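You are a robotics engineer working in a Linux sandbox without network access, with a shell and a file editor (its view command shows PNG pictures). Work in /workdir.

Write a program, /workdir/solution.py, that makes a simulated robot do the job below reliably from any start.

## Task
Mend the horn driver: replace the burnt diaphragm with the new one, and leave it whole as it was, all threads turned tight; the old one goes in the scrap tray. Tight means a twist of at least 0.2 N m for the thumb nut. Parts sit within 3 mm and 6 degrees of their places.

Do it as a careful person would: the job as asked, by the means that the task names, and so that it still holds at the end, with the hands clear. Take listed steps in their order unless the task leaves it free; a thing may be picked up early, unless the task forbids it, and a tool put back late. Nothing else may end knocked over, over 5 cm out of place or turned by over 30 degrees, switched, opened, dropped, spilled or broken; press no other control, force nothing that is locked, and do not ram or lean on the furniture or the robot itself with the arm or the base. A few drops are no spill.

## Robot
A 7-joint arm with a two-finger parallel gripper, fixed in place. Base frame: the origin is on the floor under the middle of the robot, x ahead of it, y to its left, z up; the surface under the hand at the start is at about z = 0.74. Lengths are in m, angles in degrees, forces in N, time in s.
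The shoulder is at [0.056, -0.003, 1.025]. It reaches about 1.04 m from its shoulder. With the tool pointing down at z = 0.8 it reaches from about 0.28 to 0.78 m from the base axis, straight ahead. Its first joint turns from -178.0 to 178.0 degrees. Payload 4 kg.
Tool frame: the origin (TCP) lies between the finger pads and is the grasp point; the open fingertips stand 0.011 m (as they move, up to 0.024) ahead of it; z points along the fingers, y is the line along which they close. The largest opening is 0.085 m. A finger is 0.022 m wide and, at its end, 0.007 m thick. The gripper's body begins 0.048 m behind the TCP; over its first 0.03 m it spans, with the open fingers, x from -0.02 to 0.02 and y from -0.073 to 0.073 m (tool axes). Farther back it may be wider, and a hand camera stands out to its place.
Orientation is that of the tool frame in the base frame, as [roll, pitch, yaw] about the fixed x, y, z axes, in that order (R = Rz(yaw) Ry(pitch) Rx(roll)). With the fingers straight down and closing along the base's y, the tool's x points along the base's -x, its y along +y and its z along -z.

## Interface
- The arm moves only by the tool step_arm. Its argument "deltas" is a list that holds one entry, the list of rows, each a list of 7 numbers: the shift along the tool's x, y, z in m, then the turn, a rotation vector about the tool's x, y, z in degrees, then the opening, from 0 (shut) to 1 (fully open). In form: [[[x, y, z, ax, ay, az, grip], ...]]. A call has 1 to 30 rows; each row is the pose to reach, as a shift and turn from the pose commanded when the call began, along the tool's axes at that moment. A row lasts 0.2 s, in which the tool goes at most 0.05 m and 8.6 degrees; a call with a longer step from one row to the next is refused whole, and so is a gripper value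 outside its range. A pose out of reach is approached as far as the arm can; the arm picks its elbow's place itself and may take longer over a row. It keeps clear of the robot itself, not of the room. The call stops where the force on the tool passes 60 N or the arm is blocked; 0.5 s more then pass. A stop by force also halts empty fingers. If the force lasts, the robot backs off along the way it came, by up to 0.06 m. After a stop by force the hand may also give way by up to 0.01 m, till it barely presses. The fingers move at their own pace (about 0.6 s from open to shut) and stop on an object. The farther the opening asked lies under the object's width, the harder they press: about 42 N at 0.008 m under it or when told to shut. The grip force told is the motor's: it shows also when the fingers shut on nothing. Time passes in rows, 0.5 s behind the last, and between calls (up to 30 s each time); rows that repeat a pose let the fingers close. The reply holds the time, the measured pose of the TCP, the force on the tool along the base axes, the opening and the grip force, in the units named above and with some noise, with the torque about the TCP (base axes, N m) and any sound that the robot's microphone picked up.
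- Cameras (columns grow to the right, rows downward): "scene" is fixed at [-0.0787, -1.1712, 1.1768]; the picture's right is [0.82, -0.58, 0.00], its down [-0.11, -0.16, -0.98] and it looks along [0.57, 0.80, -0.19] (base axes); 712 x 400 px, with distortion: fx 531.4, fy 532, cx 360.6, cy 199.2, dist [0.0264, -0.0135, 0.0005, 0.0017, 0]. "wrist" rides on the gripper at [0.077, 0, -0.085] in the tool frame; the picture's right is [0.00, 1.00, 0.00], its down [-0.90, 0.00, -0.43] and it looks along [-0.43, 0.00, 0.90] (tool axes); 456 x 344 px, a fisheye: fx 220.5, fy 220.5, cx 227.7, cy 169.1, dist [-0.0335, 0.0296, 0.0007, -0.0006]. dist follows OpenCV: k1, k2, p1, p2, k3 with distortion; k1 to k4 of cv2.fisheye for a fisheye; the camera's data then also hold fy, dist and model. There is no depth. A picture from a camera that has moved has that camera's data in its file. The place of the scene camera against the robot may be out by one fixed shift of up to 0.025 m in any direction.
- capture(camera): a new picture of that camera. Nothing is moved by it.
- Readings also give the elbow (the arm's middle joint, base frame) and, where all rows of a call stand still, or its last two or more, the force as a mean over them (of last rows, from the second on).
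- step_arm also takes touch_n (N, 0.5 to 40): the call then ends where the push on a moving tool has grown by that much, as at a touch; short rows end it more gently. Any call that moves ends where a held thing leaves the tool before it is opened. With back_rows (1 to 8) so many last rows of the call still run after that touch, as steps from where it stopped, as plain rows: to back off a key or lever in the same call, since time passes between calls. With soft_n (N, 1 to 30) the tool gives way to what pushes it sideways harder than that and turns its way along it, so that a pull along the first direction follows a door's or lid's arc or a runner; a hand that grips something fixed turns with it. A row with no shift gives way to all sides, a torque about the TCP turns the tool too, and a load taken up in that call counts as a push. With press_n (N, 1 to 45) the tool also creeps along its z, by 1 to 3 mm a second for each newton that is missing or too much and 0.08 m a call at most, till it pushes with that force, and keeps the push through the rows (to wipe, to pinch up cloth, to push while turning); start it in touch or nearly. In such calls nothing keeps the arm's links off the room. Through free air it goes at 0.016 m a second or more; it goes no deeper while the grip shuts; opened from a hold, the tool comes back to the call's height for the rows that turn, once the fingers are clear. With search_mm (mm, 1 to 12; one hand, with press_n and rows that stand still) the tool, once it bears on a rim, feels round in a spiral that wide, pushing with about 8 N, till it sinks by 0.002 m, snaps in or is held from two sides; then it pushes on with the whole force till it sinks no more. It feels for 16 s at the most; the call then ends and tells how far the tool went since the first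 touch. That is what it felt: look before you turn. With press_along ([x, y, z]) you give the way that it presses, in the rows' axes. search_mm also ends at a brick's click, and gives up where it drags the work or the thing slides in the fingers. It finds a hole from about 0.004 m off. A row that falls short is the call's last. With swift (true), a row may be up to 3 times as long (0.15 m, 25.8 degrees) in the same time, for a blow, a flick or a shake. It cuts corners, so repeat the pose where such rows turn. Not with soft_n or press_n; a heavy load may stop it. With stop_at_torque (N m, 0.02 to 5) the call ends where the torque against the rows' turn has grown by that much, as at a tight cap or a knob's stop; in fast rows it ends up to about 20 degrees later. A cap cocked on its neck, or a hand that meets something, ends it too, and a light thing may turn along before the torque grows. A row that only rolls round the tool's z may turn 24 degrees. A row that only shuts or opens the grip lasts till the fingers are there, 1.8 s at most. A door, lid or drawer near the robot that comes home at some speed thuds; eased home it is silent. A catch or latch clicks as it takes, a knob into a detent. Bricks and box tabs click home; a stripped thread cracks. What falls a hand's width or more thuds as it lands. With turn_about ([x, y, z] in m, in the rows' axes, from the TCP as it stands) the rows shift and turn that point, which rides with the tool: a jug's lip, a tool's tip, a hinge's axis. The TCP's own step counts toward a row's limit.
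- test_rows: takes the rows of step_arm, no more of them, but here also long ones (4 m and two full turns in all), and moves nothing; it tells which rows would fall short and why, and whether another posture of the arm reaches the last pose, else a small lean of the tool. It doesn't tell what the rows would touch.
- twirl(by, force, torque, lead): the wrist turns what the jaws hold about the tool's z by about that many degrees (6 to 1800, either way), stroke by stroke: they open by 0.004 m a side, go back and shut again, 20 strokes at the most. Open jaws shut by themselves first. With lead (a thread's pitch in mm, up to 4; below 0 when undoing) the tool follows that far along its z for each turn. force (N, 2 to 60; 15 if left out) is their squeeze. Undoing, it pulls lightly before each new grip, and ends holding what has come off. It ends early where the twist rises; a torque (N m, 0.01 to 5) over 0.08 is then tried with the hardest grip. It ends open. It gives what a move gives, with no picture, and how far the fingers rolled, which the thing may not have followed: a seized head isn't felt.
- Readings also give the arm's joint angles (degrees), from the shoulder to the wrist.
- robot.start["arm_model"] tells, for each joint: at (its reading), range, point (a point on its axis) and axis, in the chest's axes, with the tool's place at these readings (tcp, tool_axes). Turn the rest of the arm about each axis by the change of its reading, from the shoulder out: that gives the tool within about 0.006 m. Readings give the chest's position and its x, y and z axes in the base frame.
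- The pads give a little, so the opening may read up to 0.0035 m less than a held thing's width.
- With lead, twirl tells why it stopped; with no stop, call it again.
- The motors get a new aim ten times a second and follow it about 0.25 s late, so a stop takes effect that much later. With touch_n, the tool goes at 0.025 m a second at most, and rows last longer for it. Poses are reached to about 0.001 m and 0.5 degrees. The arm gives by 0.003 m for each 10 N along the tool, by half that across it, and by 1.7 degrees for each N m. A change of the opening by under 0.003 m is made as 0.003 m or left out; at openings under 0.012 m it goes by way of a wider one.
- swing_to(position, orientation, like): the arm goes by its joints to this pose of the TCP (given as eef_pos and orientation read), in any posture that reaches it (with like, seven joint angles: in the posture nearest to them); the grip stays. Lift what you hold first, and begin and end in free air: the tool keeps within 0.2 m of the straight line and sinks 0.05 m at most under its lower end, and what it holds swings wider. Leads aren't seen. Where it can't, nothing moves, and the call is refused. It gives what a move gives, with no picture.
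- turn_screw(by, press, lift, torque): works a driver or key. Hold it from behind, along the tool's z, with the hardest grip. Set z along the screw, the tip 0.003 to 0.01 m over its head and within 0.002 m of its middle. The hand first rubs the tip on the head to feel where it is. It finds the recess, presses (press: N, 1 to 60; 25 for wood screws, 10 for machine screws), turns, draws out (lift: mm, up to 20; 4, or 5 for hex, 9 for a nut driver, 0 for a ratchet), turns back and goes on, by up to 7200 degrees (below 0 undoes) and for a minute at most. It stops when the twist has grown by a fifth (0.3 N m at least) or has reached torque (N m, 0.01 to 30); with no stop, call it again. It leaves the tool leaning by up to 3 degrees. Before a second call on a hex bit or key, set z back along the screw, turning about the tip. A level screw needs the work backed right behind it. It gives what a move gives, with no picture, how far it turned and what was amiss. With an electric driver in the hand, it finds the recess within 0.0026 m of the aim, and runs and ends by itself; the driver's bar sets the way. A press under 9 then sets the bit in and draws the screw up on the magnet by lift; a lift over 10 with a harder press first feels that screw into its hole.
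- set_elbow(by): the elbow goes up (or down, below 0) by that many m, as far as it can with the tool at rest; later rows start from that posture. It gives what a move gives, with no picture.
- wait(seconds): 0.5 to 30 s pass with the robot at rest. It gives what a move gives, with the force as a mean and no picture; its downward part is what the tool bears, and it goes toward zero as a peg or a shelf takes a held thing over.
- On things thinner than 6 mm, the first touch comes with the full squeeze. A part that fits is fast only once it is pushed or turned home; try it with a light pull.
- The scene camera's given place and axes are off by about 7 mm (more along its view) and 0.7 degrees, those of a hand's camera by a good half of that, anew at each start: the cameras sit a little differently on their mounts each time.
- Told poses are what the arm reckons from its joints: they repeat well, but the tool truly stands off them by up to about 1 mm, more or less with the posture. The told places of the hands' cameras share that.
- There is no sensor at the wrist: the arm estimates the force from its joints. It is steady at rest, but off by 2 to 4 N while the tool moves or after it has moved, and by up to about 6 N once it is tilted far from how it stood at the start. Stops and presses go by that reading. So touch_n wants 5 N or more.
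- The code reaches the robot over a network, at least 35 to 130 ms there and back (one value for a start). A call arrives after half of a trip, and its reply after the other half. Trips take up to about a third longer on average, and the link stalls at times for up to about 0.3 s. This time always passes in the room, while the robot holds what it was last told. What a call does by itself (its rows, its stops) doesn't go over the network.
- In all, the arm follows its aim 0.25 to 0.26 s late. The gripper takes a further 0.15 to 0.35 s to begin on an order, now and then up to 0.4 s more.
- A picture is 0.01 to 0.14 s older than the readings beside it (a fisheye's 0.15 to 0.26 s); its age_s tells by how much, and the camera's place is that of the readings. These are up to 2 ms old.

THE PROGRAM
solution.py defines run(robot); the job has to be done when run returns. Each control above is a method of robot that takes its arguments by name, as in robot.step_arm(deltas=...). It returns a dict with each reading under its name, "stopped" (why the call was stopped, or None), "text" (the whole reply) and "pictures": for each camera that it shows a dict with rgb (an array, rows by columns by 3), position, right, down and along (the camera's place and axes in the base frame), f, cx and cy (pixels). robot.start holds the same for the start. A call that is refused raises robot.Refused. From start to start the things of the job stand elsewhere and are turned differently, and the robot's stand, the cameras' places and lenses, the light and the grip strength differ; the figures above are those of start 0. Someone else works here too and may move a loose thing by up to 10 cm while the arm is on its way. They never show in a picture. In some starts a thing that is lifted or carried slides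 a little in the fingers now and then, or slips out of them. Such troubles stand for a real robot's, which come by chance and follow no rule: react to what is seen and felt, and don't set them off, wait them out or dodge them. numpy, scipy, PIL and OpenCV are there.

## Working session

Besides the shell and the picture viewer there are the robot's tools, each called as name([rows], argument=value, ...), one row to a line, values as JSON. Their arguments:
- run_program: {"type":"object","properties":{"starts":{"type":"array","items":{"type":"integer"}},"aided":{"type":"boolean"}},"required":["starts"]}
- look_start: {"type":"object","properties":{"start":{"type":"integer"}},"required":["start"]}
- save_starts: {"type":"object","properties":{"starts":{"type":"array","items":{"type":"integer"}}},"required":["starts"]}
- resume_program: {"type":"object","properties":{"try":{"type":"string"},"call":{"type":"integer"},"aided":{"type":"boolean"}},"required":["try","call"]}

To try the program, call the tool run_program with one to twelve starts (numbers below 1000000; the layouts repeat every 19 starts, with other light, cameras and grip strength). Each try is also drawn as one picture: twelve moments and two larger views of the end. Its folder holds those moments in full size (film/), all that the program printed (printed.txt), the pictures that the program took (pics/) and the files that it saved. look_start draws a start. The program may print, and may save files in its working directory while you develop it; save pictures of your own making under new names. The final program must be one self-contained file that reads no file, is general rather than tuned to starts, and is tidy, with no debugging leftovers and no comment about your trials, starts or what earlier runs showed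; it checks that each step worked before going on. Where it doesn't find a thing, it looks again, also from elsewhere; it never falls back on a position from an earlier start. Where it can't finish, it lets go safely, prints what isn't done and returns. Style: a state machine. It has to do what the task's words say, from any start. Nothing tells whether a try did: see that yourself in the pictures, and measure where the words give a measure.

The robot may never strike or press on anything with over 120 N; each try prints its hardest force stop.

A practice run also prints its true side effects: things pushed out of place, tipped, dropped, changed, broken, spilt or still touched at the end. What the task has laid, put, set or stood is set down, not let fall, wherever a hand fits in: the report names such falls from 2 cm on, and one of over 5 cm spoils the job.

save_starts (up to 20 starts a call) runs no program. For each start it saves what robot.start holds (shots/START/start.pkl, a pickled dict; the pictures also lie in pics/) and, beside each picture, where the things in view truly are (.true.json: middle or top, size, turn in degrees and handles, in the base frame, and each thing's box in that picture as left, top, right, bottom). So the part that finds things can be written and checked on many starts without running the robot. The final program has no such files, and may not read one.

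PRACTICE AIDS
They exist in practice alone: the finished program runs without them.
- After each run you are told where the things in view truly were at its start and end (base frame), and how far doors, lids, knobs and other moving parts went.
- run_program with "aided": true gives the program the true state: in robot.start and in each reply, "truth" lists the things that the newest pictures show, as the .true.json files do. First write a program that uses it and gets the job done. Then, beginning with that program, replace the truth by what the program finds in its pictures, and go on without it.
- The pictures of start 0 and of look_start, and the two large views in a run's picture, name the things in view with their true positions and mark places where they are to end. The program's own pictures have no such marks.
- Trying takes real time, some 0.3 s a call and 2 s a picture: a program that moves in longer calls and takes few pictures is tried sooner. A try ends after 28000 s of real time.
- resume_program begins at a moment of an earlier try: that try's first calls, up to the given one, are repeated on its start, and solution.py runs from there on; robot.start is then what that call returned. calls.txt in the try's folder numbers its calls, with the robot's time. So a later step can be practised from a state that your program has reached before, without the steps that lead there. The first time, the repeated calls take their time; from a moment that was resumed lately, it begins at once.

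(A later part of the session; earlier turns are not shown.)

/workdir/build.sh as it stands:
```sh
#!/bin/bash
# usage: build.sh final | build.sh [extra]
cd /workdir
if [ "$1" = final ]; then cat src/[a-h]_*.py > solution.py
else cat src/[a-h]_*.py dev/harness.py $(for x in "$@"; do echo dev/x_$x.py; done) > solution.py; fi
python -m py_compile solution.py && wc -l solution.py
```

```bash
cd /workdir && cat src/h_*.py
```

```text
# ---------------------------------------------------------------- the job

LOOKOUTS = [tool_pose((0.50, 0.03, 1.12), 0, (0, -30)), tool_pose((0.40, 0.03, 1.10), 0, (0, -10)),
            tool_pose((0.47, -0.27, 1.06), -20, (0, -20)), tool_pose((0.47, 0.30, 1.06), 20, (0, -20))]
HOVER = 0.06
NUT_SHUT, NUT_OPEN = 16 * MM, 34 * MM
STROKES = int(np.ceil(360 * THREAD_LENGTH / PITCH / (2 * YAW_RANGE)))
TIGHT = 0.3
PATIENCE = 24


class State(Enum):
    SURVEY = auto()
    CALIBRATE = auto()
    CHOOSE = auto()
    SEARCH = auto()
    UNSCREW = auto()
    LOCATE = auto()
    TAKE = auto()
    SET_DOWN = auto()
    SCRAP = auto()
    FIT = auto()
    SCREW = auto()
    INSPECT = auto()
    GIVE_UP = auto()
    WITHDRAW = auto()
    DONE = auto()


class Job:
    """The state machine. Each state is the method of its name, and returns the next state. It
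    gives up when its patience, which each step forward renews, has run out."""

    def __init__(self, robot):
        self.robot, self.arm = robot, Arm(robot)
        self.bench = self.part = self.goal = self.grasp = self.target = None
        self.surveys = []
        self.fewest_steps, self.patience, self.trouble = np.inf, PATIENCE, ''

    def run(self):
        state = State.SURVEY
        while state is not State.DONE:
            try:
                state = getattr(self, state.name.lower())()
            except (Setback, self.robot.Refused) as setback:
                state = self.recover(state, setback)

    def recover(self, state, setback):
        self.trouble = str(setback)
        if state in (State.GIVE_UP, State.WITHDRAW):
            return State.DONE
        if state in (State.SURVEY, State.CALIBRATE):
            self.patience -= PATIENCE // 6
            return State.SURVEY if self.patience > 0 else State.GIVE_UP
        return State.CHOOSE

    # ---- states

    def survey(self):
        """Finds the driver, the tray and the free room, from two lookouts and from one more each time."""
        self.rise()
        for _ in range(1 if self.surveys else 2):
            self.arm.swing(LOOKOUTS[len(self.surveys) % len(LOOKOUTS)])
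            self.surveys.append(self.arm.look())
        self.bench = chart_bench(self.surveys[-len(LOOKOUTS):])
        if self.bench is None:
            raise Setback('the driver or the scrap tray is not to be found')
        return State.CALIBRATE

    def calibrate(self):
        """Learns how the camera sits from views all round the driver, and its height from a touch."""
        arm, bench = self.arm, self.bench
        views = []
        for height, twist in ((0.16, 0), (0.125, 120), (0.125, 40), (0.125, -40), (0.125, -120)):
            self.travel(arm.upright(bench.driver[:3, 3] + UP * height, twist))
            views.append(arm.look())
        self.learn_camera(views)
        arm.set_grip(0)
        touch = arm.upright(bench.driver[:3, 3] + UP * (CAP_HEIGHT + fingertip(0)), -120)
        self.travel(nudged(touch, UP * 0.02))
        high = self.touch_down(touch, 0.015)
        arm.move(nudged(arm.aim, UP * 0.02))
        bench.move_driver(nudged(bench.driver, UP * high))
        self.learn_camera(views)
        return State.CHOOSE

    def choose(self):
        """Picks what the next step needs. A lost part is found first, with an empty hand."""
        steps = self.bench.steps()
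        if len(steps) < self.fewest_steps:
            self.fewest_steps, self.patience, self.trouble, self.arm.shunned = len(steps), PATIENCE, '', []
        self.patience -= 1
        if self.patience < 0:
            return State.GIVE_UP
        if not steps:
            return State.INSPECT
        part, self.goal = steps[0]
        lost = [other for other in self.bench.parts if other.place is Place.LOST]
        if self.holding:
            if lost or part is not self.part or self.goal is Place.BENCH or self.grasp.rest != 0:
                return State.SET_DOWN
            return State.FIT if self.goal is Place.SEAT else State.SCRAP
        self.part = lost[0] if lost else part
        if lost:
            return State.SEARCH
        if part.kind is NUT and part.place in (Place.SEAT, Place.LOOSE):
            return State.SCREW if self.goal is Place.SEAT else State.UNSCREW
        return State.LOCATE

    def search(self):
        """Looks for a part till it is sure of it, or has looked everywhere."""
        part = self.part
        self.rise()
        self.arm.set_grip(FULL_OPENING)
        best = Fit(0, part.pose)
        for fit in self.sightings():
            best = best_of([best, fit])
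            if best.support > SURE:
                break
        if best.support < FOUND:
            self.patience -= PATIENCE // 2
            raise Setback(f'the {part.kind.name} is not to be found')
        part.pose = best.pose
        part.place = self.bench.place_of(part)
        return State.CHOOSE

    def unscrew(self):
        """Turns a nut off its stud, and tries with a light pull whether it is free."""
        arm, nut = self.arm, self.part
        rise = self.reach_nut(-YAW_RANGE)
        strokes = STROKES if rise < THREAD_LENGTH / 2 else 2
        nut.place = Place.LOOSE
        for stroke in range(strokes):
            if stroke:
                arm.stroke(NUT_OPEN, -YAW_RANGE)
            arm.stroke(NUT_SHUT, YAW_RANGE, PITCH)
        self.grasp.hold = inverse(arm.tool) @ self.bench.driver @ nut.seat @ pose(UP * THREAD_LENGTH)
        if arm.feel(nudged(arm.aim, UP * 6 * MM), force=6) or not arm.gripping:
            arm.set_grip(self.grasp.opening)
            raise Setback('a thumb nut does not come off')
        self.lift()
        return State.CHOOSE

    def locate(self):
        """Chooses a grasp, and looks from just over it till the part is seen where it was thought to be."""
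        arm, bench, part = self.arm, self.bench, self.part
        before = part.middle
        self.grasp, self.target = self.choose_grasp()
        self.travel(arm.within_reach(backed(self.target, HOVER)), self.grasp.opening)
        self.confirm(arm.look())
        if np.linalg.norm(part.middle - before) > 3 * MM:
            return State.CHOOSE
        self.target = part.pose @ inverse(self.grasp.hold)
        return State.TAKE

    def take(self):
        """Lowers the open fingers round the part, shuts them if it is still there, and lifts it."""
        arm, part, grasp = self.arm, self.part, self.grasp
        arm.move(arm.within_reach(backed(self.target, 0.035)))
        if arm.feel(self.target, 3 * MM, 7) or not arm.is_at(self.target):
            self.back_off(f'the fingers do not get round the {part.kind.name}')
        view = arm.look()
        fit = fit_lying(view, self.bench, part)
        if fit.support < CONFIRMED - 0.1 or apart(fit.pose[:3, 3], part.pose[:3, 3]) > 2.5 * MM:
            self.back_off(f'the {part.kind.name} has moved')
        arm.set_grip(grasp.width - SQUEEZE)
        if not arm.gripping or not (part.kind.soft or abs(arm.opening - grasp.width) < 4 * MM):
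            arm.set_grip(grasp.opening)
            self.back_off(f'the fingers do not hold the {part.kind.name}')
        grasp.hold = inverse(arm.tool) @ fit.pose
        grasp.hold[1, 3] -= placed(grasp.hold, part.kind.middle)[1]
        self.lift()
        return State.CHOOSE

    def set_down(self):
        """Sets the held part down on a free place, upright or at least nearer to that."""
        self.lay(plan_set_down(self.arm, self.bench, self.part, self.grasp))
        return State.CHOOSE

    def scrap(self):
        """Looks where the tray stands now, and lays the burnt diaphragm in it."""
        arm, bench, part = self.arm, self.bench, self.part
        before = bench.tray
        for lookout in (arm.upright(before[:3, 3] + UP * 0.125), *LOOKOUTS):
            self.travel(lookout)
            tray = spot_tray(arm.look(), bench.level, bench.grey)
            if tray is not None:
                bench.tray = tray
                break
        else:
            self.patience -= PATIENCE // 2
            raise Setback('the scrap tray is not to be found')
        if apart(before[:3, 3], tray[:3, 3]) > 0.02:
            return State.CHOOSE
        frame = plan_scrap(arm, bench, self.grasp)
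        if frame is None:
            return State.SET_DOWN
        self.lay(frame)
        if bench.lies_in_tray(part):
            part.place = Place.TRAY
        return State.CHOOSE

    def fit(self):
        """Lines the held part up over its seat by sight, and lowers it in by touch."""
        arm, bench, part, grasp = self.arm, self.bench, self.part, self.grasp
        spin = plan_fit(arm, bench, part, grasp)
        if spin is None or not grasp.sure:
            return State.SET_DOWN
        rest = THREAD_LENGTH if part.kind is NUT else 0
        over = part.kind.lead_in * MM + 5 * MM

        def seated(rise):
            return arm.within_reach(bench.driver @ part.seat @ pose(UP * (rest + rise), UP * spin) @ inverse(grasp.hold))

        self.travel(seated(over))
        for _ in range(3):
            view = arm.look()
            self.track_held(view)
            if not grasp.sure:
                return State.SET_DOWN
            self.track_driver(view)
            error = apart(seated(over)[:3, 3], arm.tool[:3, 3])
            arm.move(seated(over))
            if error < 1.5 * MM:
                break
        self.target = seated(0)
        high = self.touch_down(self.target)
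        if high > 2.5 * MM:
            arm.feel_for_hole()
            high = arm.tool[2, 3] - self.target[2, 3]
        if abs(high) > 2.5 * MM:
            arm.move(seated(over), step=0.005)
            arm.shunned.append(self.target)
            grasp.sure = False
            if part.kind is not NEW and self.patience < PATIENCE // 2:
                bench.beneath(part).place = Place.LOST
            raise Setback(f'the {part.kind.name} does not go into its seat')
        self.release(bench.driver @ part.seat @ pose(UP * rest, UP * spin))
        return State.CHOOSE

    def screw(self):
        """Turns a nut down its stud till the twist is there, and looks whether it is home."""
        arm, nut = self.arm, self.part
        if self.reach_nut(YAW_RANGE) > THREAD_LENGTH / 2:
            arm.set_grip(NUT_SHUT)
            arm.send([[0, 0, MM, 0, 0, 0]], trust=0)
            for stroke in range(1, STROKES + 1):
                arm.stroke(NUT_SHUT, -YAW_RANGE, PITCH)
                arm.stroke(NUT_OPEN, YAW_RANGE if stroke < STROKES else 0)
        else:
            arm.stroke(NUT_OPEN, 0)
        tight = any(arm.twirl_tight(TIGHT) for _ in range(2))
        arm.set_grip(self.grasp.opening)
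        arm.move(arm.within_reach(backed(arm.aim, 0.03)))
        self.confirm(arm.look())
        if not tight or nut.place is not Place.LOOSE:
            raise Setback('a thumb nut does not get tight')
        if self.bench.off_seat(nut)[2, 3] > 2.5 * MM:
            self.trouble = 'a thumb nut binds before it is home'
            return State.UNSCREW
        nut.place = Place.SEAT
        return State.CHOOSE

    def inspect(self):
        """Takes a last look at the whole driver."""
        twist = wrap(70 * len(self.arm.shunned), 300)
        self.travel(self.arm.upright(self.bench.driver[:3, 3] + UP * 0.14, twist), FULL_OPENING)
        self.track_driver(self.arm.look())
        print('The driver is mended.')
        return State.WITHDRAW

    def give_up(self):
        """Sets down what the hand holds, and tells what is left to do."""
        if self.holding:
            try:
                self.set_down()
            except (Setback, self.robot.Refused):
                if self.holding:
                    self.arm.feel(nudged(self.arm.aim, -UP * 0.25), 3 * MM, 7)
                    self.arm.set_grip(self.grasp.opening)
        print(f'The driver is not mended: {self.trouble or "a step does not get done"}.')
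        for part, goal in self.bench.steps() if self.bench else []:
            print(f'Not done: the {part.kind.name} {goal.value}.')
        return State.WITHDRAW

    def withdraw(self):
        self.rise()
        return State.DONE

    # ---- moves

    @property
    def holding(self):
        return self.part is not None and self.part.place is Place.HAND

    def rise(self):
        """Takes the hand straight up, clear of everything."""
        lack = TABLE_HEIGHT + 0.22 - self.arm.aim[2, 3]
        if lack > 0:
            self.arm.move(*(self.arm.within_reach(nudged(self.arm.aim, UP * lack * share)) for share in (0.3, 0.6, 1)))

    def travel(self, goal, opening=None):
        """Goes over everything to a pose, with what the hand holds or to this opening."""
        arm = self.arm
        load = placed(self.grasp.hold, self.part.kind.skin) if self.holding else np.empty((0, 3))
        arm.grip = opening or arm.grip
        arm.move(*route(arm, self.bench, goal, load))
        self.check_hold()
        if not arm.is_at(goal):
            if 'left the tool' not in arm.stopped:
                arm.shunned.append(goal)
                self.patience -= PATIENCE // 8
            raise Setback('the arm does not get to where it has to')

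    def back_off(self, reason):
        self.arm.shunned.append(self.target)
        self.arm.move(self.arm.within_reach(backed(self.arm.aim, 0.04)))
        raise Setback(reason)

    def touch_down(self, target, beyond=5 * MM):
        """Lowers the tool till it meets something, and tells how far over the target that was."""
        for _ in range(2):
            self.arm.feel(nudged(target, -UP * beyond))
            self.check_hold()
            high = self.arm.tool[2, 3] - target[2, 3]
            if high < 2.5 * MM:
                break
        return high

    def lift(self):
        """Lifts the gripped part clear of what guides it, and looks how it sits in the fingers."""
        arm, part = self.arm, self.part
        part.place = Place.HAND
        if arm.feel(arm.within_reach(nudged(arm.aim, UP * part.kind.lead_in * MM)), 3 * MM, 12):
            arm.feel(nudged(arm.aim, -UP * 0.02), force=12)
            self.let_go()
            raise Setback(f'the {part.kind.name} is caught')
        self.check_hold()
        self.track_held(arm.look())

    def lay(self, frame):
        """Lowers the held part on to the floor of this frame, and lets it go."""
        part, grasp = self.part, self.grasp
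        self.target = frame @ resting(part.kind, grasp.hold, grasp.rest)
        self.travel(self.arm.within_reach(nudged(self.target, UP * 0.035)))
        self.track_held(self.arm.look())
        self.target = frame @ resting(part.kind, grasp.hold, grasp.rest)
        self.arm.move(nudged(self.target, UP * 0.022))
        if self.touch_down(self.target, 0.012) > 0.012:
            self.back_off(f'the {part.kind.name} meets something on its way down')
        middle = placed(self.arm.tool @ grasp.hold, part.kind.middle)
        if grasp.rest == 0:
            self.release(pose((*middle[:2], self.bench.floor(middle)), UP * bearing((self.arm.tool @ grasp.hold)[:, 0])))
        else:
            self.let_go()

    def let_go(self):
        """Opens the fingers and draws them back. Where the part comes to rest is not known yet."""
        self.part.pose, self.part.place = self.arm.tool @ self.grasp.hold, Place.LOST
        self.arm.set_grip(self.grasp.opening)
        self.arm.move(*(self.arm.within_reach(backed(self.arm.aim, back)) for back in (0.02, HOVER)), step=0.02)

    def release(self, expected):
        self.let_go()
        self.part.pose = expected
        self.confirm(self.arm.look())

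    def reach_nut(self, twist):
        """Sets the open fingers round a nut on its stud, and tells how far over its seat it is."""
        arm, bench, nut = self.arm, self.bench, self.part
        self.grasp = usual_grasp(NUT)

        def over(height):
            place = placed(bench.driver @ nut.seat, UP * (bench.off_seat(nut)[2, 3] + self.grasp.hold[2, 3] + height))
            return tool_pose(place, arm.azimuth(place) + twist)

        self.travel(arm.within_reach(over(0.025)), self.grasp.opening)
        self.confirm(arm.look())
        if nut.place not in (Place.SEAT, Place.LOOSE):
            raise Setback('a thumb nut is not on its stud')
        self.target = over(0)
        arm.move(arm.within_reach(over(0.02)))
        if arm.feel(self.target, 3 * MM, 7) or not arm.is_at(self.target):
            self.back_off('the fingers do not get round a thumb nut')
        return bench.off_seat(nut)[2, 3]

    def choose_grasp(self):
        arm, bench, part = self.arm, self.bench, self.part

        def suits(grasp):
            return self.goal is not Place.SEAT or plan_fit(arm, bench, part, grasp) is not None

        plan = (plan_grasp(arm, bench, part, [usual_grasp(part.kind)], suits)
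                or plan_grasp(arm, bench, part, other_grasps(part.kind), suits))
        if plan is None:
            part.place = Place.TRAY if part.kind is BURNT and bench.lies_in_tray(part) else Place.LOST
            self.patience -= PATIENCE // 4
            raise Setback(f'there is no room to take the {part.kind.name}')
        return plan

    # ---- looks

    def sightings(self):
        """Close studies of all that looks like the part, from over its last place and from the lookouts."""
        last = self.part.middle * (1, 1, 0)
        studied = []
        for lookout in (self.vantage(last, 0.22, 0), self.vantage(last, 0.22, 100), *LOOKOUTS):
            self.travel(lookout)
            found = hints(self.arm.look(), self.bench, self.part)
            fresh = (hint for hint in (*found[:1], last, *found[1:]) if all(apart(hint, old) > 0.03 for old in studied))
            for hint in itertools.islice(fresh, 2):
                studied.append(hint)
                yield Study(self.look_round(hint), self.bench, self.part, hint).best()

    def look_round(self, hint):
        """Three close views of a place, other ones each time."""
        height = 0.17 if apart(hint, self.bench.driver[:3, 3]) < 0.14 else 0.11
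        twists = np.array([-100, 0, 100]) * (1 if self.arm.twist(self.arm.aim) < 0 else -1) + wrap(37 * self.patience, 80)
        views = []
        for twist in twists:
            self.travel(self.vantage(hint, height, twist))
            views.append(self.arm.look())
        return views

    def vantage(self, place, height, twist):
        return self.arm.upright(self.bench.over_mat(place) + UP * (self.bench.level + height), twist)

    def learn_camera(self, views):
        fit, correction = calibrate_camera(views, self.bench.members(), self.bench.driver)
        if fit.support < SURE:
            raise Setback('the driver does not look as expected')
        self.arm.correction = correction
        self.bench.move_driver(fit.pose)

    def track_driver(self, view):
        held = [(self.part.kind.shape, view.tool @ self.grasp.hold)] if self.holding else []
        loose = [(part.kind.shape, part.pose) for part in self.bench.parts
                 if part.place in (Place.LOOSE, Place.ASTRAY) or (part is self.part and part.place is Place.LOST)]
        fit = fit_driver(view, self.bench, others=held + loose)
        if fit.support < CONFIRMED:
            self.arm.shunned.append(view.tool)
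            raise Setback('the driver does not look as expected')
        self.bench.move_driver(fit.pose)

    def track_held(self, view):
        """Learns how the part sits in the fingers. If it has slid, the grasp is not sure any more."""
        part, grasp = self.part, self.grasp
        part.pose = view.tool @ grasp.hold
        fit = fit_held(view, self.bench, part, grasp, self.arm.opening)
        if fit.support > CONFIRMED - 0.05:
            grasp.hold = inverse(view.tool) @ fit.pose
        grasp.sure &= fit.support > CONFIRMED - 0.05 and np.linalg.norm((fit.pose - part.pose)[:3, 3]) < 3 * MM

    def check_hold(self):
        if self.holding and not self.arm.gripping:
            self.part.pose, self.part.place = self.arm.tool @ self.grasp.hold, Place.LOST
            raise Setback(f'the {self.part.kind.name} has slipped out')

    def confirm(self, view):
        """Fits the part near its last pose, and takes it as lost if it is not there."""
        bench, part = self.bench, self.part
        at_seat = np.hypot(*bench.off_seat(part)[:2, 3]) < 4 * MM
        if at_seat:
            self.track_driver(view)
        fit = (fit_on_stud if at_seat and part.kind is NUT else fit_lying)(view, bench, part)
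        if fit.support < CONFIRMED:
            part.place = Place.LOST
            raise Setback(f'the {part.kind.name} is not where it was')
        part.pose = fit.pose
        part.place = bench.place_of(part)


def run(robot):
    Job(robot).run()
```

```bash
cd /workdir && cp -r src /workdir/src_017 && ./build.sh final
```

```text
1791 solution.py
```

run_program(starts=[100,101,102,103,104,105,106,107,108,109,110,111])

```text
start 100: the program ran to its end; ended at 1025 s after 395 calls; force stops 0; side effects: none; picture: runs/018_start100/film.png
truly, at the start (base frame, m): driver magnet middle [0.646, 0.035, 0.803], turned -61.0 degrees; new diaphragm middle [0.462, -0.146, 0.76], turned 156.0 degrees; cork gasket middle [0.646, 0.035, 0.817], turned -61.0 degrees; clamp ring middle [0.646, 0.035, 0.829], turned -61.0 degrees; back cover middle [0.659, 0.043, 0.851], turned -61.0 degrees; thumb nut middle [0.698, 0.064, 0.859], turned -61.0 degrees; thumb nut middle [0.594, 0.066, 0.859], turned -61.0 degrees; thumb nut middle [0.644, -0.025, 0.859], turned -61.0 degrees; burnt diaphragm middle [0.646, 0.035, 0.816], turned -61.0 degrees; scrap tray top [0.665, -0.28, 0.752], turned -90.0 degrees
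truly, at the end (base frame, m): driver magnet middle [0.647, 0.036, 0.803], turned -61.0 degrees; new diaphragm middle [0.648, 0.035, 0.816], turned 125.0 degrees; cork gasket middle [0.648, 0.036, 0.817], turned -58.0 degrees; clamp ring middle [0.648, 0.035, 0.829], turned -61.0 degrees; back cover middle [0.66, 0.043, 0.851], turned -60.0 degrees; thumb nut middle [0.699, 0.065, 0.859], turned -14.0 degrees; thumb nut middle [0.595, 0.067, 0.859], turned -3.0 degrees; thumb nut middle [0.646, -0.024, 0.859], turned -10.0 degrees; burnt diaphragm middle [0.668, -0.279, 0.764], turned 150.0 degrees; scrap tray top [0.665, -0.28, 0.752], turned -90.0 degrees; grey bench mat middle [0.615, 0.04, 0.744], turned -90.0 degrees; scrap tray middle [0.665, -0.28, 0.76], turned -90.0 degrees; driver leaflet middle [0.88, -0.28, 0.873], turned -90.0 degrees; yellow duster middle [0.882, 0.319, 0.758], its own corners [[0.931, 0.43, 0.744], [0.893, 0.339, 0.741], [0.824, 0.202, 0.741], [0.779, 0.248, 0.742]], 20% lying open
The driver is mended.

start 101: the program ran to its end; ended at 1083 s after 420 calls; force stops 0; side effects: none; picture: runs/018_start101/film.png
truly, at the start (base frame, m): driver magnet middle [0.635, 0.072, 0.803], turned -105.0 degrees; new diaphragm middle [0.448, -0.112, 0.759], turned -132.0 degrees; cork gasket middle [0.635, 0.072, 0.817], turned -105.0 degrees; clamp ring middle [0.635, 0.072, 0.829], turned -105.0 degrees; back cover middle [0.65, 0.068, 0.851], turned -105.0 degrees; thumb nut middle [0.693, 0.056, 0.859], turned -105.0 degrees; thumb nut middle [0.62, 0.13, 0.859], turned -105.0 degrees; thumb nut middle [0.593, 0.029, 0.859], turned -105.0 degrees; burnt diaphragm middle [0.635, 0.072, 0.816], turned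 -105.0 degrees; scrap tray top [0.665, -0.28, 0.752], turned -90.0 degrees
truly, at the end (base frame, m): driver magnet middle [0.637, 0.071, 0.803], turned -105.0 degrees; new diaphragm middle [0.639, 0.071, 0.816], turned -144.0 degrees; cork gasket middle [0.639, 0.07, 0.817], turned -105.0 degrees; clamp ring middle [0.638, 0.07, 0.829], turned -125.0 degrees; back cover middle [0.653, 0.067, 0.851], turned -105.0 degrees; thumb nut middle [0.695, 0.055, 0.859], turned -59.0 degrees; thumb nut middle [0.622, 0.129, 0.859], turned -59.0 degrees; thumb nut middle [0.595, 0.029, 0.859], turned -59.0 degrees; burnt diaphragm middle [0.669, -0.283, 0.764], turned 90.0 degrees; scrap tray top [0.666, -0.28, 0.752], turned -90.0 degrees; grey bench mat middle [0.616, 0.04, 0.744], turned -90.0 degrees; yellow duster middle [0.882, 0.319, 0.758], its own corners [[0.931, 0.43, 0.744], [0.894, 0.338, 0.741], [0.824, 0.202, 0.741], [0.779, 0.248, 0.742]], 20% lying open; scrap tray middle [0.666, -0.28, 0.76], turned -90.0 degrees; driver leaflet middle [0.88, -0.28, 0.873], turned -90.0 degrees
The driver is mended.

start 102: the program ran to its end; ended at 1054 s after 428 calls; force stops 0; side effects: none; picture: runs/018_start102/film.png
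truly, at the start (base frame, m): driver magnet middle [0.572, 0.149, 0.803], turned -101.0 degrees; new diaphragm middle [0.503, -0.121, 0.76], turned 43.0 degrees; cork gasket middle [0.572, 0.149, 0.817], turned -101.0 degrees; clamp ring middle [0.572, 0.149, 0.829], turned -101.0 degrees; back cover middle [0.587, 0.146, 0.851], turned -101.0 degrees; thumb nut middle [0.631, 0.138, 0.859], turned -101.0 degrees; thumb nut middle [0.553, 0.206, 0.859], turned -101.0 degrees; thumb nut middle [0.533, 0.104, 0.859], turned -101.0 degrees; burnt diaphragm middle [0.572, 0.149, 0.816], turned -101.0 degrees; scrap tray top [0.707, -0.253, 0.752], turned -88.0 degrees; grey bench mat middle [0.648, 0.066, 0.744], turned -88.0 degrees
truly, at the end (base frame, m): driver magnet middle [0.573, 0.149, 0.803], turned -101.0 degrees; new diaphragm middle [0.574, 0.149, 0.816], turned 27.0 degrees; cork gasket middle [0.574, 0.149, 0.817], turned -164.0 degrees; clamp ring middle [0.574, 0.148, 0.829], turned -116.0 degrees; back cover middle [0.588, 0.146, 0.851], turned -102.0 degrees; thumb nut middle [0.632, 0.138, 0.859], turned -95.0 degrees; thumb nut middle [0.553, 0.206, 0.859], turned -38.0 degrees; thumb nut middle [0.533, 0.104, 0.859], turned -49.0 degrees; burnt diaphragm middle [0.708, -0.251, 0.764], turned 153.0 degrees; scrap tray top [0.707, -0.252, 0.752], turned -88.0 degrees; grey bench mat middle [0.648, 0.066, 0.744], turned -88.0 degrees; yellow duster middle [0.932, 0.319, 0.758], its own corners [[0.981, 0.43, 0.744], [0.944, 0.338, 0.741], [0.874, 0.202, 0.741], [0.829, 0.248, 0.742]], 20% lying open
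The driver is mended.

start 103: the program ran to its end; ended at 1082 s after 414 calls; force stops 0; side effects: none; picture: runs/018_start103/film.png
truly, at the start (base frame, m): driver magnet middle [0.5, 0.239, 0.803], turned -49.0 degrees; new diaphragm middle [0.461, -0.006, 0.76], turned -10.0 degrees; cork gasket middle [0.5, 0.239, 0.817], turned -49.0 degrees; clamp ring middle [0.5, 0.239, 0.829], turned -49.0 degrees; back cover middle [0.511, 0.249, 0.851], turned -49.0 degrees; thumb nut middle [0.545, 0.278, 0.859], turned -49.0 degrees; thumb nut middle [0.443, 0.259, 0.859], turned -49.0 degrees; thumb nut middle [0.511, 0.18, 0.859], turned -49.0 degrees; burnt diaphragm middle [0.5, 0.239, 0.816], turned -49.0 degrees; scrap tray top [0.651, -0.171, 0.752], turned -87.0 degrees
truly, at the end (base frame, m): driver magnet middle [0.501, 0.238, 0.803], turned -49.0 degrees; new diaphragm middle [0.502, 0.238, 0.816], turned 5.0 degrees; cork gasket middle [0.502, 0.238, 0.817], turned -47.0 degrees; clamp ring middle [0.502, 0.238, 0.829], turned -69.0 degrees; back cover middle [0.513, 0.248, 0.851], turned -49.0 degrees; thumb nut middle [0.546, 0.277, 0.859], turned 7.0 degrees; thumb nut middle [0.444, 0.258, 0.859], turned -18.0 degrees; thumb nut middle [0.512, 0.179, 0.859], turned -36.0 degrees; burnt diaphragm middle [0.637, -0.173, 0.764], turned 122.0 degrees; scrap tray top [0.652, -0.171, 0.752], turned -87.0 degrees; grey bench mat middle [0.583, 0.145, 0.744], turned -87.0 degrees
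The driver is mended.

start 104: the program ran to its end; ended at 1056 s after 396 calls; force stops 0; side effects: none; picture: runs/018_start104/film.png
truly, at the start (base frame, m): driver magnet middle [0.624, 0.123, 0.803], turned -113.0 degrees; new diaphragm middle [0.533, -0.045, 0.76], turned 135.0 degrees; cork gasket middle [0.624, 0.123, 0.817], turned -113.0 degrees; clamp ring middle [0.624, 0.123, 0.829], turned -113.0 degrees; back cover middle [0.638, 0.117, 0.851], turned -113.0 degrees; thumb nut middle [0.679, 0.099, 0.859], turned -113.0 degrees; thumb nut middle [0.617, 0.182, 0.859], turned -113.0 degrees; thumb nut middle [0.576, 0.087, 0.859], turned -113.0 degrees; burnt diaphragm middle [0.624, 0.123, 0.816], turned -113.0 degrees; scrap tray top [0.655, -0.225, 0.752], turned -87.0 degrees
truly, at the end (base frame, m): driver magnet middle [0.625, 0.121, 0.803], turned -113.0 degrees; new diaphragm middle [0.624, 0.121, 0.816], turned 106.0 degrees; cork gasket middle [0.625, 0.12, 0.817], turned -114.0 degrees; clamp ring middle [0.625, 0.12, 0.829], turned -113.0 degrees; back cover middle [0.639, 0.115, 0.851], turned -113.0 degrees; thumb nut middle [0.68, 0.098, 0.859], turned -93.0 degrees; thumb nut middle [0.618, 0.181, 0.859], turned -78.0 degrees; thumb nut middle [0.577, 0.085, 0.859], turned -83.0 degrees; burnt diaphragm middle [0.659, -0.228, 0.764], turned 93.0 degrees; scrap tray top [0.656, -0.226, 0.752], turned -87.0 degrees; grey bench mat middle [0.589, 0.091, 0.744], turned -87.0 degrees; scrap tray middle [0.656, -0.226, 0.76], turned -87.0 degrees; driver leaflet middle [0.88, -0.18, 0.873], turned -90.0 degrees; yellow duster middle [0.882, 0.419, 0.758], its own corners [[0.931, 0.53, 0.744], [0.894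, 0.438, 0.741], [0.824, 0.302, 0.741], [0.779, 0.348, 0.742]], 20% lying open
The driver is mended.

start 105: the program ran to its end; ended at 1063 s after 401 calls; force stops 0; side effects: none; picture: runs/018_start105/film.png
truly, at the start (base frame, m): driver magnet middle [0.581, 0.256, 0.803], turned -135.0 degrees; new diaphragm middle [0.454, -0.025, 0.76], turned 42.0 degrees; cork gasket middle [0.581, 0.256, 0.817], turned -135.0 degrees; clamp ring middle [0.581, 0.256, 0.829], turned -135.0 degrees; back cover middle [0.591, 0.245, 0.851], turned -135.0 degrees; thumb nut middle [0.623, 0.213, 0.859], turned -135.0 degrees; thumb nut middle [0.596, 0.314, 0.859], turned -135.0 degrees; thumb nut middle [0.523, 0.24, 0.859], turned -135.0 degrees; burnt diaphragm middle [0.581, 0.256, 0.816], turned -135.0 degrees; scrap tray top [0.641, -0.165, 0.752], turned -89.0 degrees
truly, at the end (base frame, m): driver magnet middle [0.582, 0.256, 0.803], turned -135.0 degrees; new diaphragm middle [0.583, 0.255, 0.816], turned 27.0 degrees; clamp ring middle [0.584, 0.255, 0.829], turned -135.0 degrees; back cover middle [0.593, 0.244, 0.851], turned -135.0 degrees; thumb nut middle [0.624, 0.213, 0.859], turned -98.0 degrees; thumb nut middle [0.598, 0.313, 0.859], turned -63.0 degrees; thumb nut middle [0.524, 0.24, 0.859], turned -94.0 degrees; burnt diaphragm middle [0.628, -0.166, 0.764], turned 60.0 degrees; scrap tray top [0.642, -0.165, 0.752], turned -89.0 degrees; grey bench mat middle [0.586, 0.154, 0.744], turned -89.0 degrees; yellow duster middle [0.882, 0.419, 0.758], its own corners [[0.931, 0.53, 0.744], [0.894, 0.438, 0.741], [0.824, 0.302, 0.741], [0.779, 0.348, 0.742]], 20% lying open
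The driver is mended.

start 106: the program ran to its end; ended at 1186 s after 458 calls; force stops 0; side effects: none; picture: runs/018_start106/film.png
truly, at the start (base frame, m): driver magnet middle [0.621, 0.098, 0.803], turned -52.0 degrees; new diaphragm middle [0.565, -0.138, 0.76], turned -153.0 degrees; cork gasket middle [0.621, 0.098, 0.817], turned -52.0 degrees; clamp ring middle [0.621, 0.098, 0.829], turned -52.0 degrees; back cover middle [0.633, 0.108, 0.851], turned -52.0 degrees; thumb nut middle [0.668, 0.135, 0.859], turned -52.0 degrees; thumb nut middle [0.565, 0.121, 0.859], turned -52.0 degrees; thumb nut middle [0.63, 0.039, 0.859], turned -52.0 degrees; burnt diaphragm middle [0.621, 0.098, 0.816], turned -52.0 degrees; scrap tray top [0.665, -0.28, 0.752], turned -90.0 degrees; grey bench mat middle [0.615, 0.04, 0.744], turned -90.0 degrees
truly, at the end (base frame, m): driver magnet middle [0.623, 0.098, 0.803], turned -52.0 degrees; new diaphragm middle [0.624, 0.098, 0.816], turned -137.0 degrees; cork gasket middle [0.624, 0.098, 0.817], turned -71.0 degrees; clamp ring middle [0.624, 0.098, 0.829], turned -52.0 degrees; back cover middle [0.635, 0.108, 0.851], turned -52.0 degrees; thumb nut middle [0.67, 0.136, 0.859], turned 5.0 degrees; thumb nut middle [0.567, 0.121, 0.859], turned 172.0 degrees; thumb nut middle [0.631, 0.039, 0.859], turned -11.0 degrees; burnt diaphragm middle [0.651, -0.28, 0.764], turned 177.0 degrees; scrap tray top [0.665, -0.28, 0.752], turned -90.0 degrees; grey bench mat middle [0.616, 0.04, 0.744], turned -90.0 degrees; yellow duster middle [0.882, 0.319, 0.758], its own corners [[0.931, 0.43, 0.744], [0.894, 0.338, 0.741], [0.824, 0.202, 0.741], [0.779, 0.248, 0.742]], 20% lying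 open; scrap tray middle [0.665, -0.28, 0.76], turned -90.0 degrees
The driver is mended.

start 107: the program ran to its end; ended at 1030 s after 400 calls; force stops 0; side effects: none; picture: runs/018_start107/film.png
truly, at the start (base frame, m): driver magnet middle [0.63, 0.026, 0.803], turned -133.0 degrees; new diaphragm middle [0.496, -0.245, 0.76], turned 38.0 degrees; cork gasket middle [0.63, 0.026, 0.817], turned -133.0 degrees; clamp ring middle [0.63, 0.026, 0.829], turned -133.0 degrees; back cover middle [0.641, 0.016, 0.851], turned -133.0 degrees; thumb nut middle [0.673, -0.015, 0.859], turned -133.0 degrees; thumb nut middle [0.643, 0.085, 0.859], turned -133.0 degrees; thumb nut middle [0.572, 0.009, 0.859], turned -133.0 degrees; burnt diaphragm middle [0.63, 0.026, 0.816], turned -133.0 degrees; scrap tray top [0.665, -0.38, 0.752], turned -90.0 degrees; scrap tray middle [0.665, -0.38, 0.76], turned -90.0 degrees; grey bench mat middle [0.615, -0.06, 0.744], turned -90.0 degrees
truly, at the end (base frame, m): driver magnet middle [0.63, 0.026, 0.803], turned -133.0 degrees; new diaphragm middle [0.63, 0.025, 0.816], turned 54.0 degrees; cork gasket middle [0.63, 0.025, 0.817], turned -150.0 degrees; clamp ring middle [0.631, 0.026, 0.829], turned -133.0 degrees; back cover middle [0.641, 0.015, 0.851], turned -133.0 degrees; thumb nut middle [0.674, -0.015, 0.859], turned -93.0 degrees; thumb nut middle [0.644, 0.084, 0.859], turned -87.0 degrees; thumb nut middle [0.573, 0.008, 0.859], turned -125.0 degrees; burnt diaphragm middle [0.664, -0.38, 0.764], turned 68.0 degrees; scrap tray top [0.665, -0.38, 0.752], turned -90.0 degrees; grey bench mat middle [0.615, -0.06, 0.744], turned -90.0 degrees; yellow duster middle [0.882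, 0.219, 0.758], its own corners [[0.931, 0.33, 0.744], [0.893, 0.238, 0.741], [0.824, 0.102, 0.741], [0.779, 0.148, 0.742]], 20% lying open
The driver is mended.

start 108: the program ran to its end; ended at 1009 s after 400 calls; force stops 0; side effects: none; picture: runs/018_start108/film.png
truly, at the start (base frame, m): driver magnet middle [0.577, 0.196, 0.803], turned -44.0 degrees; new diaphragm middle [0.557, -0.043, 0.76], turned -38.0 degrees; cork gasket middle [0.577, 0.196, 0.817], turned -44.0 degrees; clamp ring middle [0.577, 0.196, 0.829], turned -44.0 degrees; back cover middle [0.587, 0.207, 0.851], turned -44.0 degrees; thumb nut middle [0.618, 0.239, 0.859], turned -44.0 degrees; thumb nut middle [0.518, 0.21, 0.859], turned -44.0 degrees; thumb nut middle [0.593, 0.138, 0.859], turned -44.0 degrees; burnt diaphragm middle [0.577, 0.196, 0.816], turned -44.0 degrees; scrap tray top [0.665, -0.18, 0.752], turned -90.0 degrees; grey bench mat middle [0.615, 0.14, 0.744], turned -90.0 degrees
truly, at the end (base frame, m): driver magnet middle [0.577, 0.197, 0.803], turned -44.0 degrees; new diaphragm middle [0.578, 0.197, 0.816], turned -24.0 degrees; cork gasket middle [0.578, 0.197, 0.817], turned -45.0 degrees; clamp ring middle [0.578, 0.197, 0.829], turned -44.0 degrees; back cover middle [0.588, 0.208, 0.851], turned -44.0 degrees; thumb nut middle [0.619, 0.24, 0.859], turned 0.0 degrees; thumb nut middle [0.519, 0.212, 0.859], turned -32.0 degrees; thumb nut middle [0.593, 0.139, 0.859], turned 23.0 degrees; burnt diaphragm middle [0.663, -0.178, 0.764], turned 176.0 degrees; scrap tray top [0.665, -0.18, 0.752], turned -90.0 degrees; grey bench mat middle [0.615, 0.14, 0.744], turned -90.0 degrees; yellow duster middle [0.882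, 0.419, 0.758], its own corners [[0.931, 0.53, 0.744], [0.894, 0.438, 0.741], [0.824, 0.302, 0.741], [0.779, 0.348, 0.742]], 20% lying open; scrap tray middle [0.665, -0.18, 0.76], turned -90.0 degrees
The driver is mended.

start 109: the program ran to its end; ended at 1052 s after 393 calls; force stops 0; side effects: none; picture: runs/018_start109/film.png
truly, at the start (base frame, m): driver magnet middle [0.713, 0.003, 0.803], turned -110.0 degrees; new diaphragm middle [0.573, -0.154, 0.76], turned 131.0 degrees; cork gasket middle [0.713, 0.003, 0.817], turned -110.0 degrees; clamp ring middle [0.713, 0.003, 0.829], turned -110.0 degrees; back cover middle [0.727, -0.002, 0.851], turned -110.0 degrees; thumb nut middle [0.769, -0.017, 0.859], turned -110.0 degrees; thumb nut middle [0.702, 0.062, 0.859], turned -110.0 degrees; thumb nut middle [0.667, -0.036, 0.859], turned -110.0 degrees; burnt diaphragm middle [0.713, 0.003, 0.816], turned -110.0 degrees; scrap tray top [0.687, -0.343, 0.752], turned -90.0 degrees; grey bench mat middle [0.635, -0.024, 0.744], turned -90.0 degrees
truly, at the end (base frame, m): driver magnet middle [0.713, 0.002, 0.803], turned -110.0 degrees; new diaphragm middle [0.714, 0.001, 0.816], turned 116.0 degrees; cork gasket middle [0.714, 0.001, 0.817], turned -109.0 degrees; clamp ring middle [0.714, 0.002, 0.829], turned -109.0 degrees; back cover middle [0.728, -0.004, 0.851], turned -111.0 degrees; thumb nut middle [0.77, -0.018, 0.859], turned -103.0 degrees; thumb nut middle [0.703, 0.061, 0.859], turned -80.0 degrees; thumb nut middle [0.667, -0.036, 0.859], turned -67.0 degrees; burnt diaphragm middle [0.691, -0.347, 0.764], turned 150.0 degrees; scrap tray top [0.687, -0.344, 0.752], turned -90.0 degrees;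 grey bench mat middle [0.635, -0.024, 0.744], turned -90.0 degrees; yellow duster middle [0.932, 0.269, 0.758], its own corners [[0.981, 0.38, 0.744], [0.944, 0.288, 0.741], [0.874, 0.152, 0.741], [0.829, 0.198, 0.742]], 20% lying open; scrap tray middle [0.687, -0.344, 0.76], turned -90.0 degrees; driver leaflet middle [0.937, -0.326, 0.873], turned -91.0 degrees
The driver is mended.

start 110: the program ran to its end; ended at 1119 s after 414 calls; force stops 0; side effects: none; picture: runs/018_start110/film.png
truly, at the start (base frame, m): driver magnet middle [0.61, 0.115, 0.803], turned -96.0 degrees; new diaphragm middle [0.466, -0.18, 0.76], turned 68.0 degrees; cork gasket middle [0.61, 0.115, 0.817], turned -96.0 degrees; clamp ring middle [0.61, 0.115, 0.829], turned -96.0 degrees; back cover middle [0.625, 0.114, 0.851], turned -96.0 degrees; thumb nut middle [0.67, 0.109, 0.859], turned -96.0 degrees; thumb nut middle [0.586, 0.17, 0.859], turned -96.0 degrees; thumb nut middle [0.575, 0.066, 0.859], turned -96.0 degrees; burnt diaphragm middle [0.61, 0.115, 0.816], turned -96.0 degrees; scrap tray top [0.661, -0.316, 0.752], turned -90.0 degrees
truly, at the end (base frame, m): driver magnet middle [0.611, 0.115, 0.803], turned -96.0 degrees; back cover middle [0.627, 0.113, 0.851], turned -96.0 degrees; thumb nut middle [0.671, 0.109, 0.859], turned -53.0 degrees; thumb nut middle [0.587, 0.17, 0.859], turned -29.0 degrees; thumb nut middle [0.576, 0.066, 0.859], turned -87.0 degrees; burnt diaphragm middle [0.648, -0.316, 0.764], turned 121.0 degrees; scrap tray top [0.661, -0.316, 0.752], turned -90.0 degrees; grey bench mat middle [0.611, 0.004, 0.744], turned -90.0 degrees; yellow duster middle [0.882, 0.269, 0.758], its own corners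 [[0.931, 0.38, 0.744], [0.894, 0.288, 0.741], [0.824, 0.152, 0.741], [0.779, 0.198, 0.742]], 20% lying open
The driver is mended.

start 111: the program ran to its end; ended at 1078 s after 418 calls; force stops 0; side effects: none; picture: runs/018_start111/film.png
truly, at the start (base frame, m): driver magnet middle [0.643, 0.09, 0.803], turned -68.0 degrees; new diaphragm middle [0.448, -0.095, 0.759], turned -132.0 degrees; cork gasket middle [0.643, 0.09, 0.817], turned -68.0 degrees; clamp ring middle [0.643, 0.09, 0.829], turned -68.0 degrees; back cover middle [0.657, 0.096, 0.851], turned -68.0 degrees; thumb nut middle [0.699, 0.112, 0.859], turned -68.0 degrees; thumb nut middle [0.596, 0.127, 0.859], turned -68.0 degrees; thumb nut middle [0.635, 0.031, 0.859], turned -68.0 degrees; burnt diaphragm middle [0.643, 0.09, 0.816], turned -68.0 degrees; scrap tray top [0.665, -0.28, 0.752], turned -90.0 degrees
truly, at the end (base frame, m): driver magnet middle [0.645, 0.091, 0.803], turned -68.0 degrees; new diaphragm middle [0.646, 0.091, 0.816], turned -175.0 degrees; cork gasket middle [0.645, 0.091, 0.817], turned -66.0 degrees; clamp ring middle [0.647, 0.092, 0.829], turned -68.0 degrees; back cover middle [0.659, 0.098, 0.851], turned -68.0 degrees; thumb nut middle [0.7, 0.114, 0.859], turned -15.0 degrees; thumb nut middle [0.598, 0.128, 0.859], turned -12.0 degrees; thumb nut middle [0.636, 0.032, 0.859], turned -82.0 degrees; burnt diaphragm middle [0.67, -0.278, 0.764], turned -151.0 degrees; scrap tray top [0.665, -0.28, 0.752], turned -90.0 degrees; grey bench mat middle [0.616, 0.04, 0.744], turned -90.0 degrees; yellow duster middle [0.882, 0.319, 0.758], its own corners [[0.931, 0.43, 0.744], [0.894, 0.338, 0.741], [0.824, 0.202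, 0.741], [0.779, 0.248, 0.742]], 20% lying open; scrap tray middle [0.665, -0.28, 0.76], turned -90.0 degrees
The driver is mended.
```

```bash
cd /workdir && cp solution.py dev/fallback_018.py && ls runs/018_start106 runs/018_start106/film | head -40 && grep -n "twirl" runs/018_start106/calls.txt | cut -c1-260
```

```text
runs/018_start106:
calls.txt
film
film.png
pics
printed.txt
solution.py

runs/018_start106/film:
00_0s.png
01_50s.png
02_102s.png
03_133s.png
04_199s.png
05_284s.png
06_409s.png
07_563s.png
08_776s.png
09_911s.png
10_1067s.png
11_1186s.png
334:334 834.2 s twirl
411:411 1051.0 s twirl
452:452 1180.0 s twirl
```

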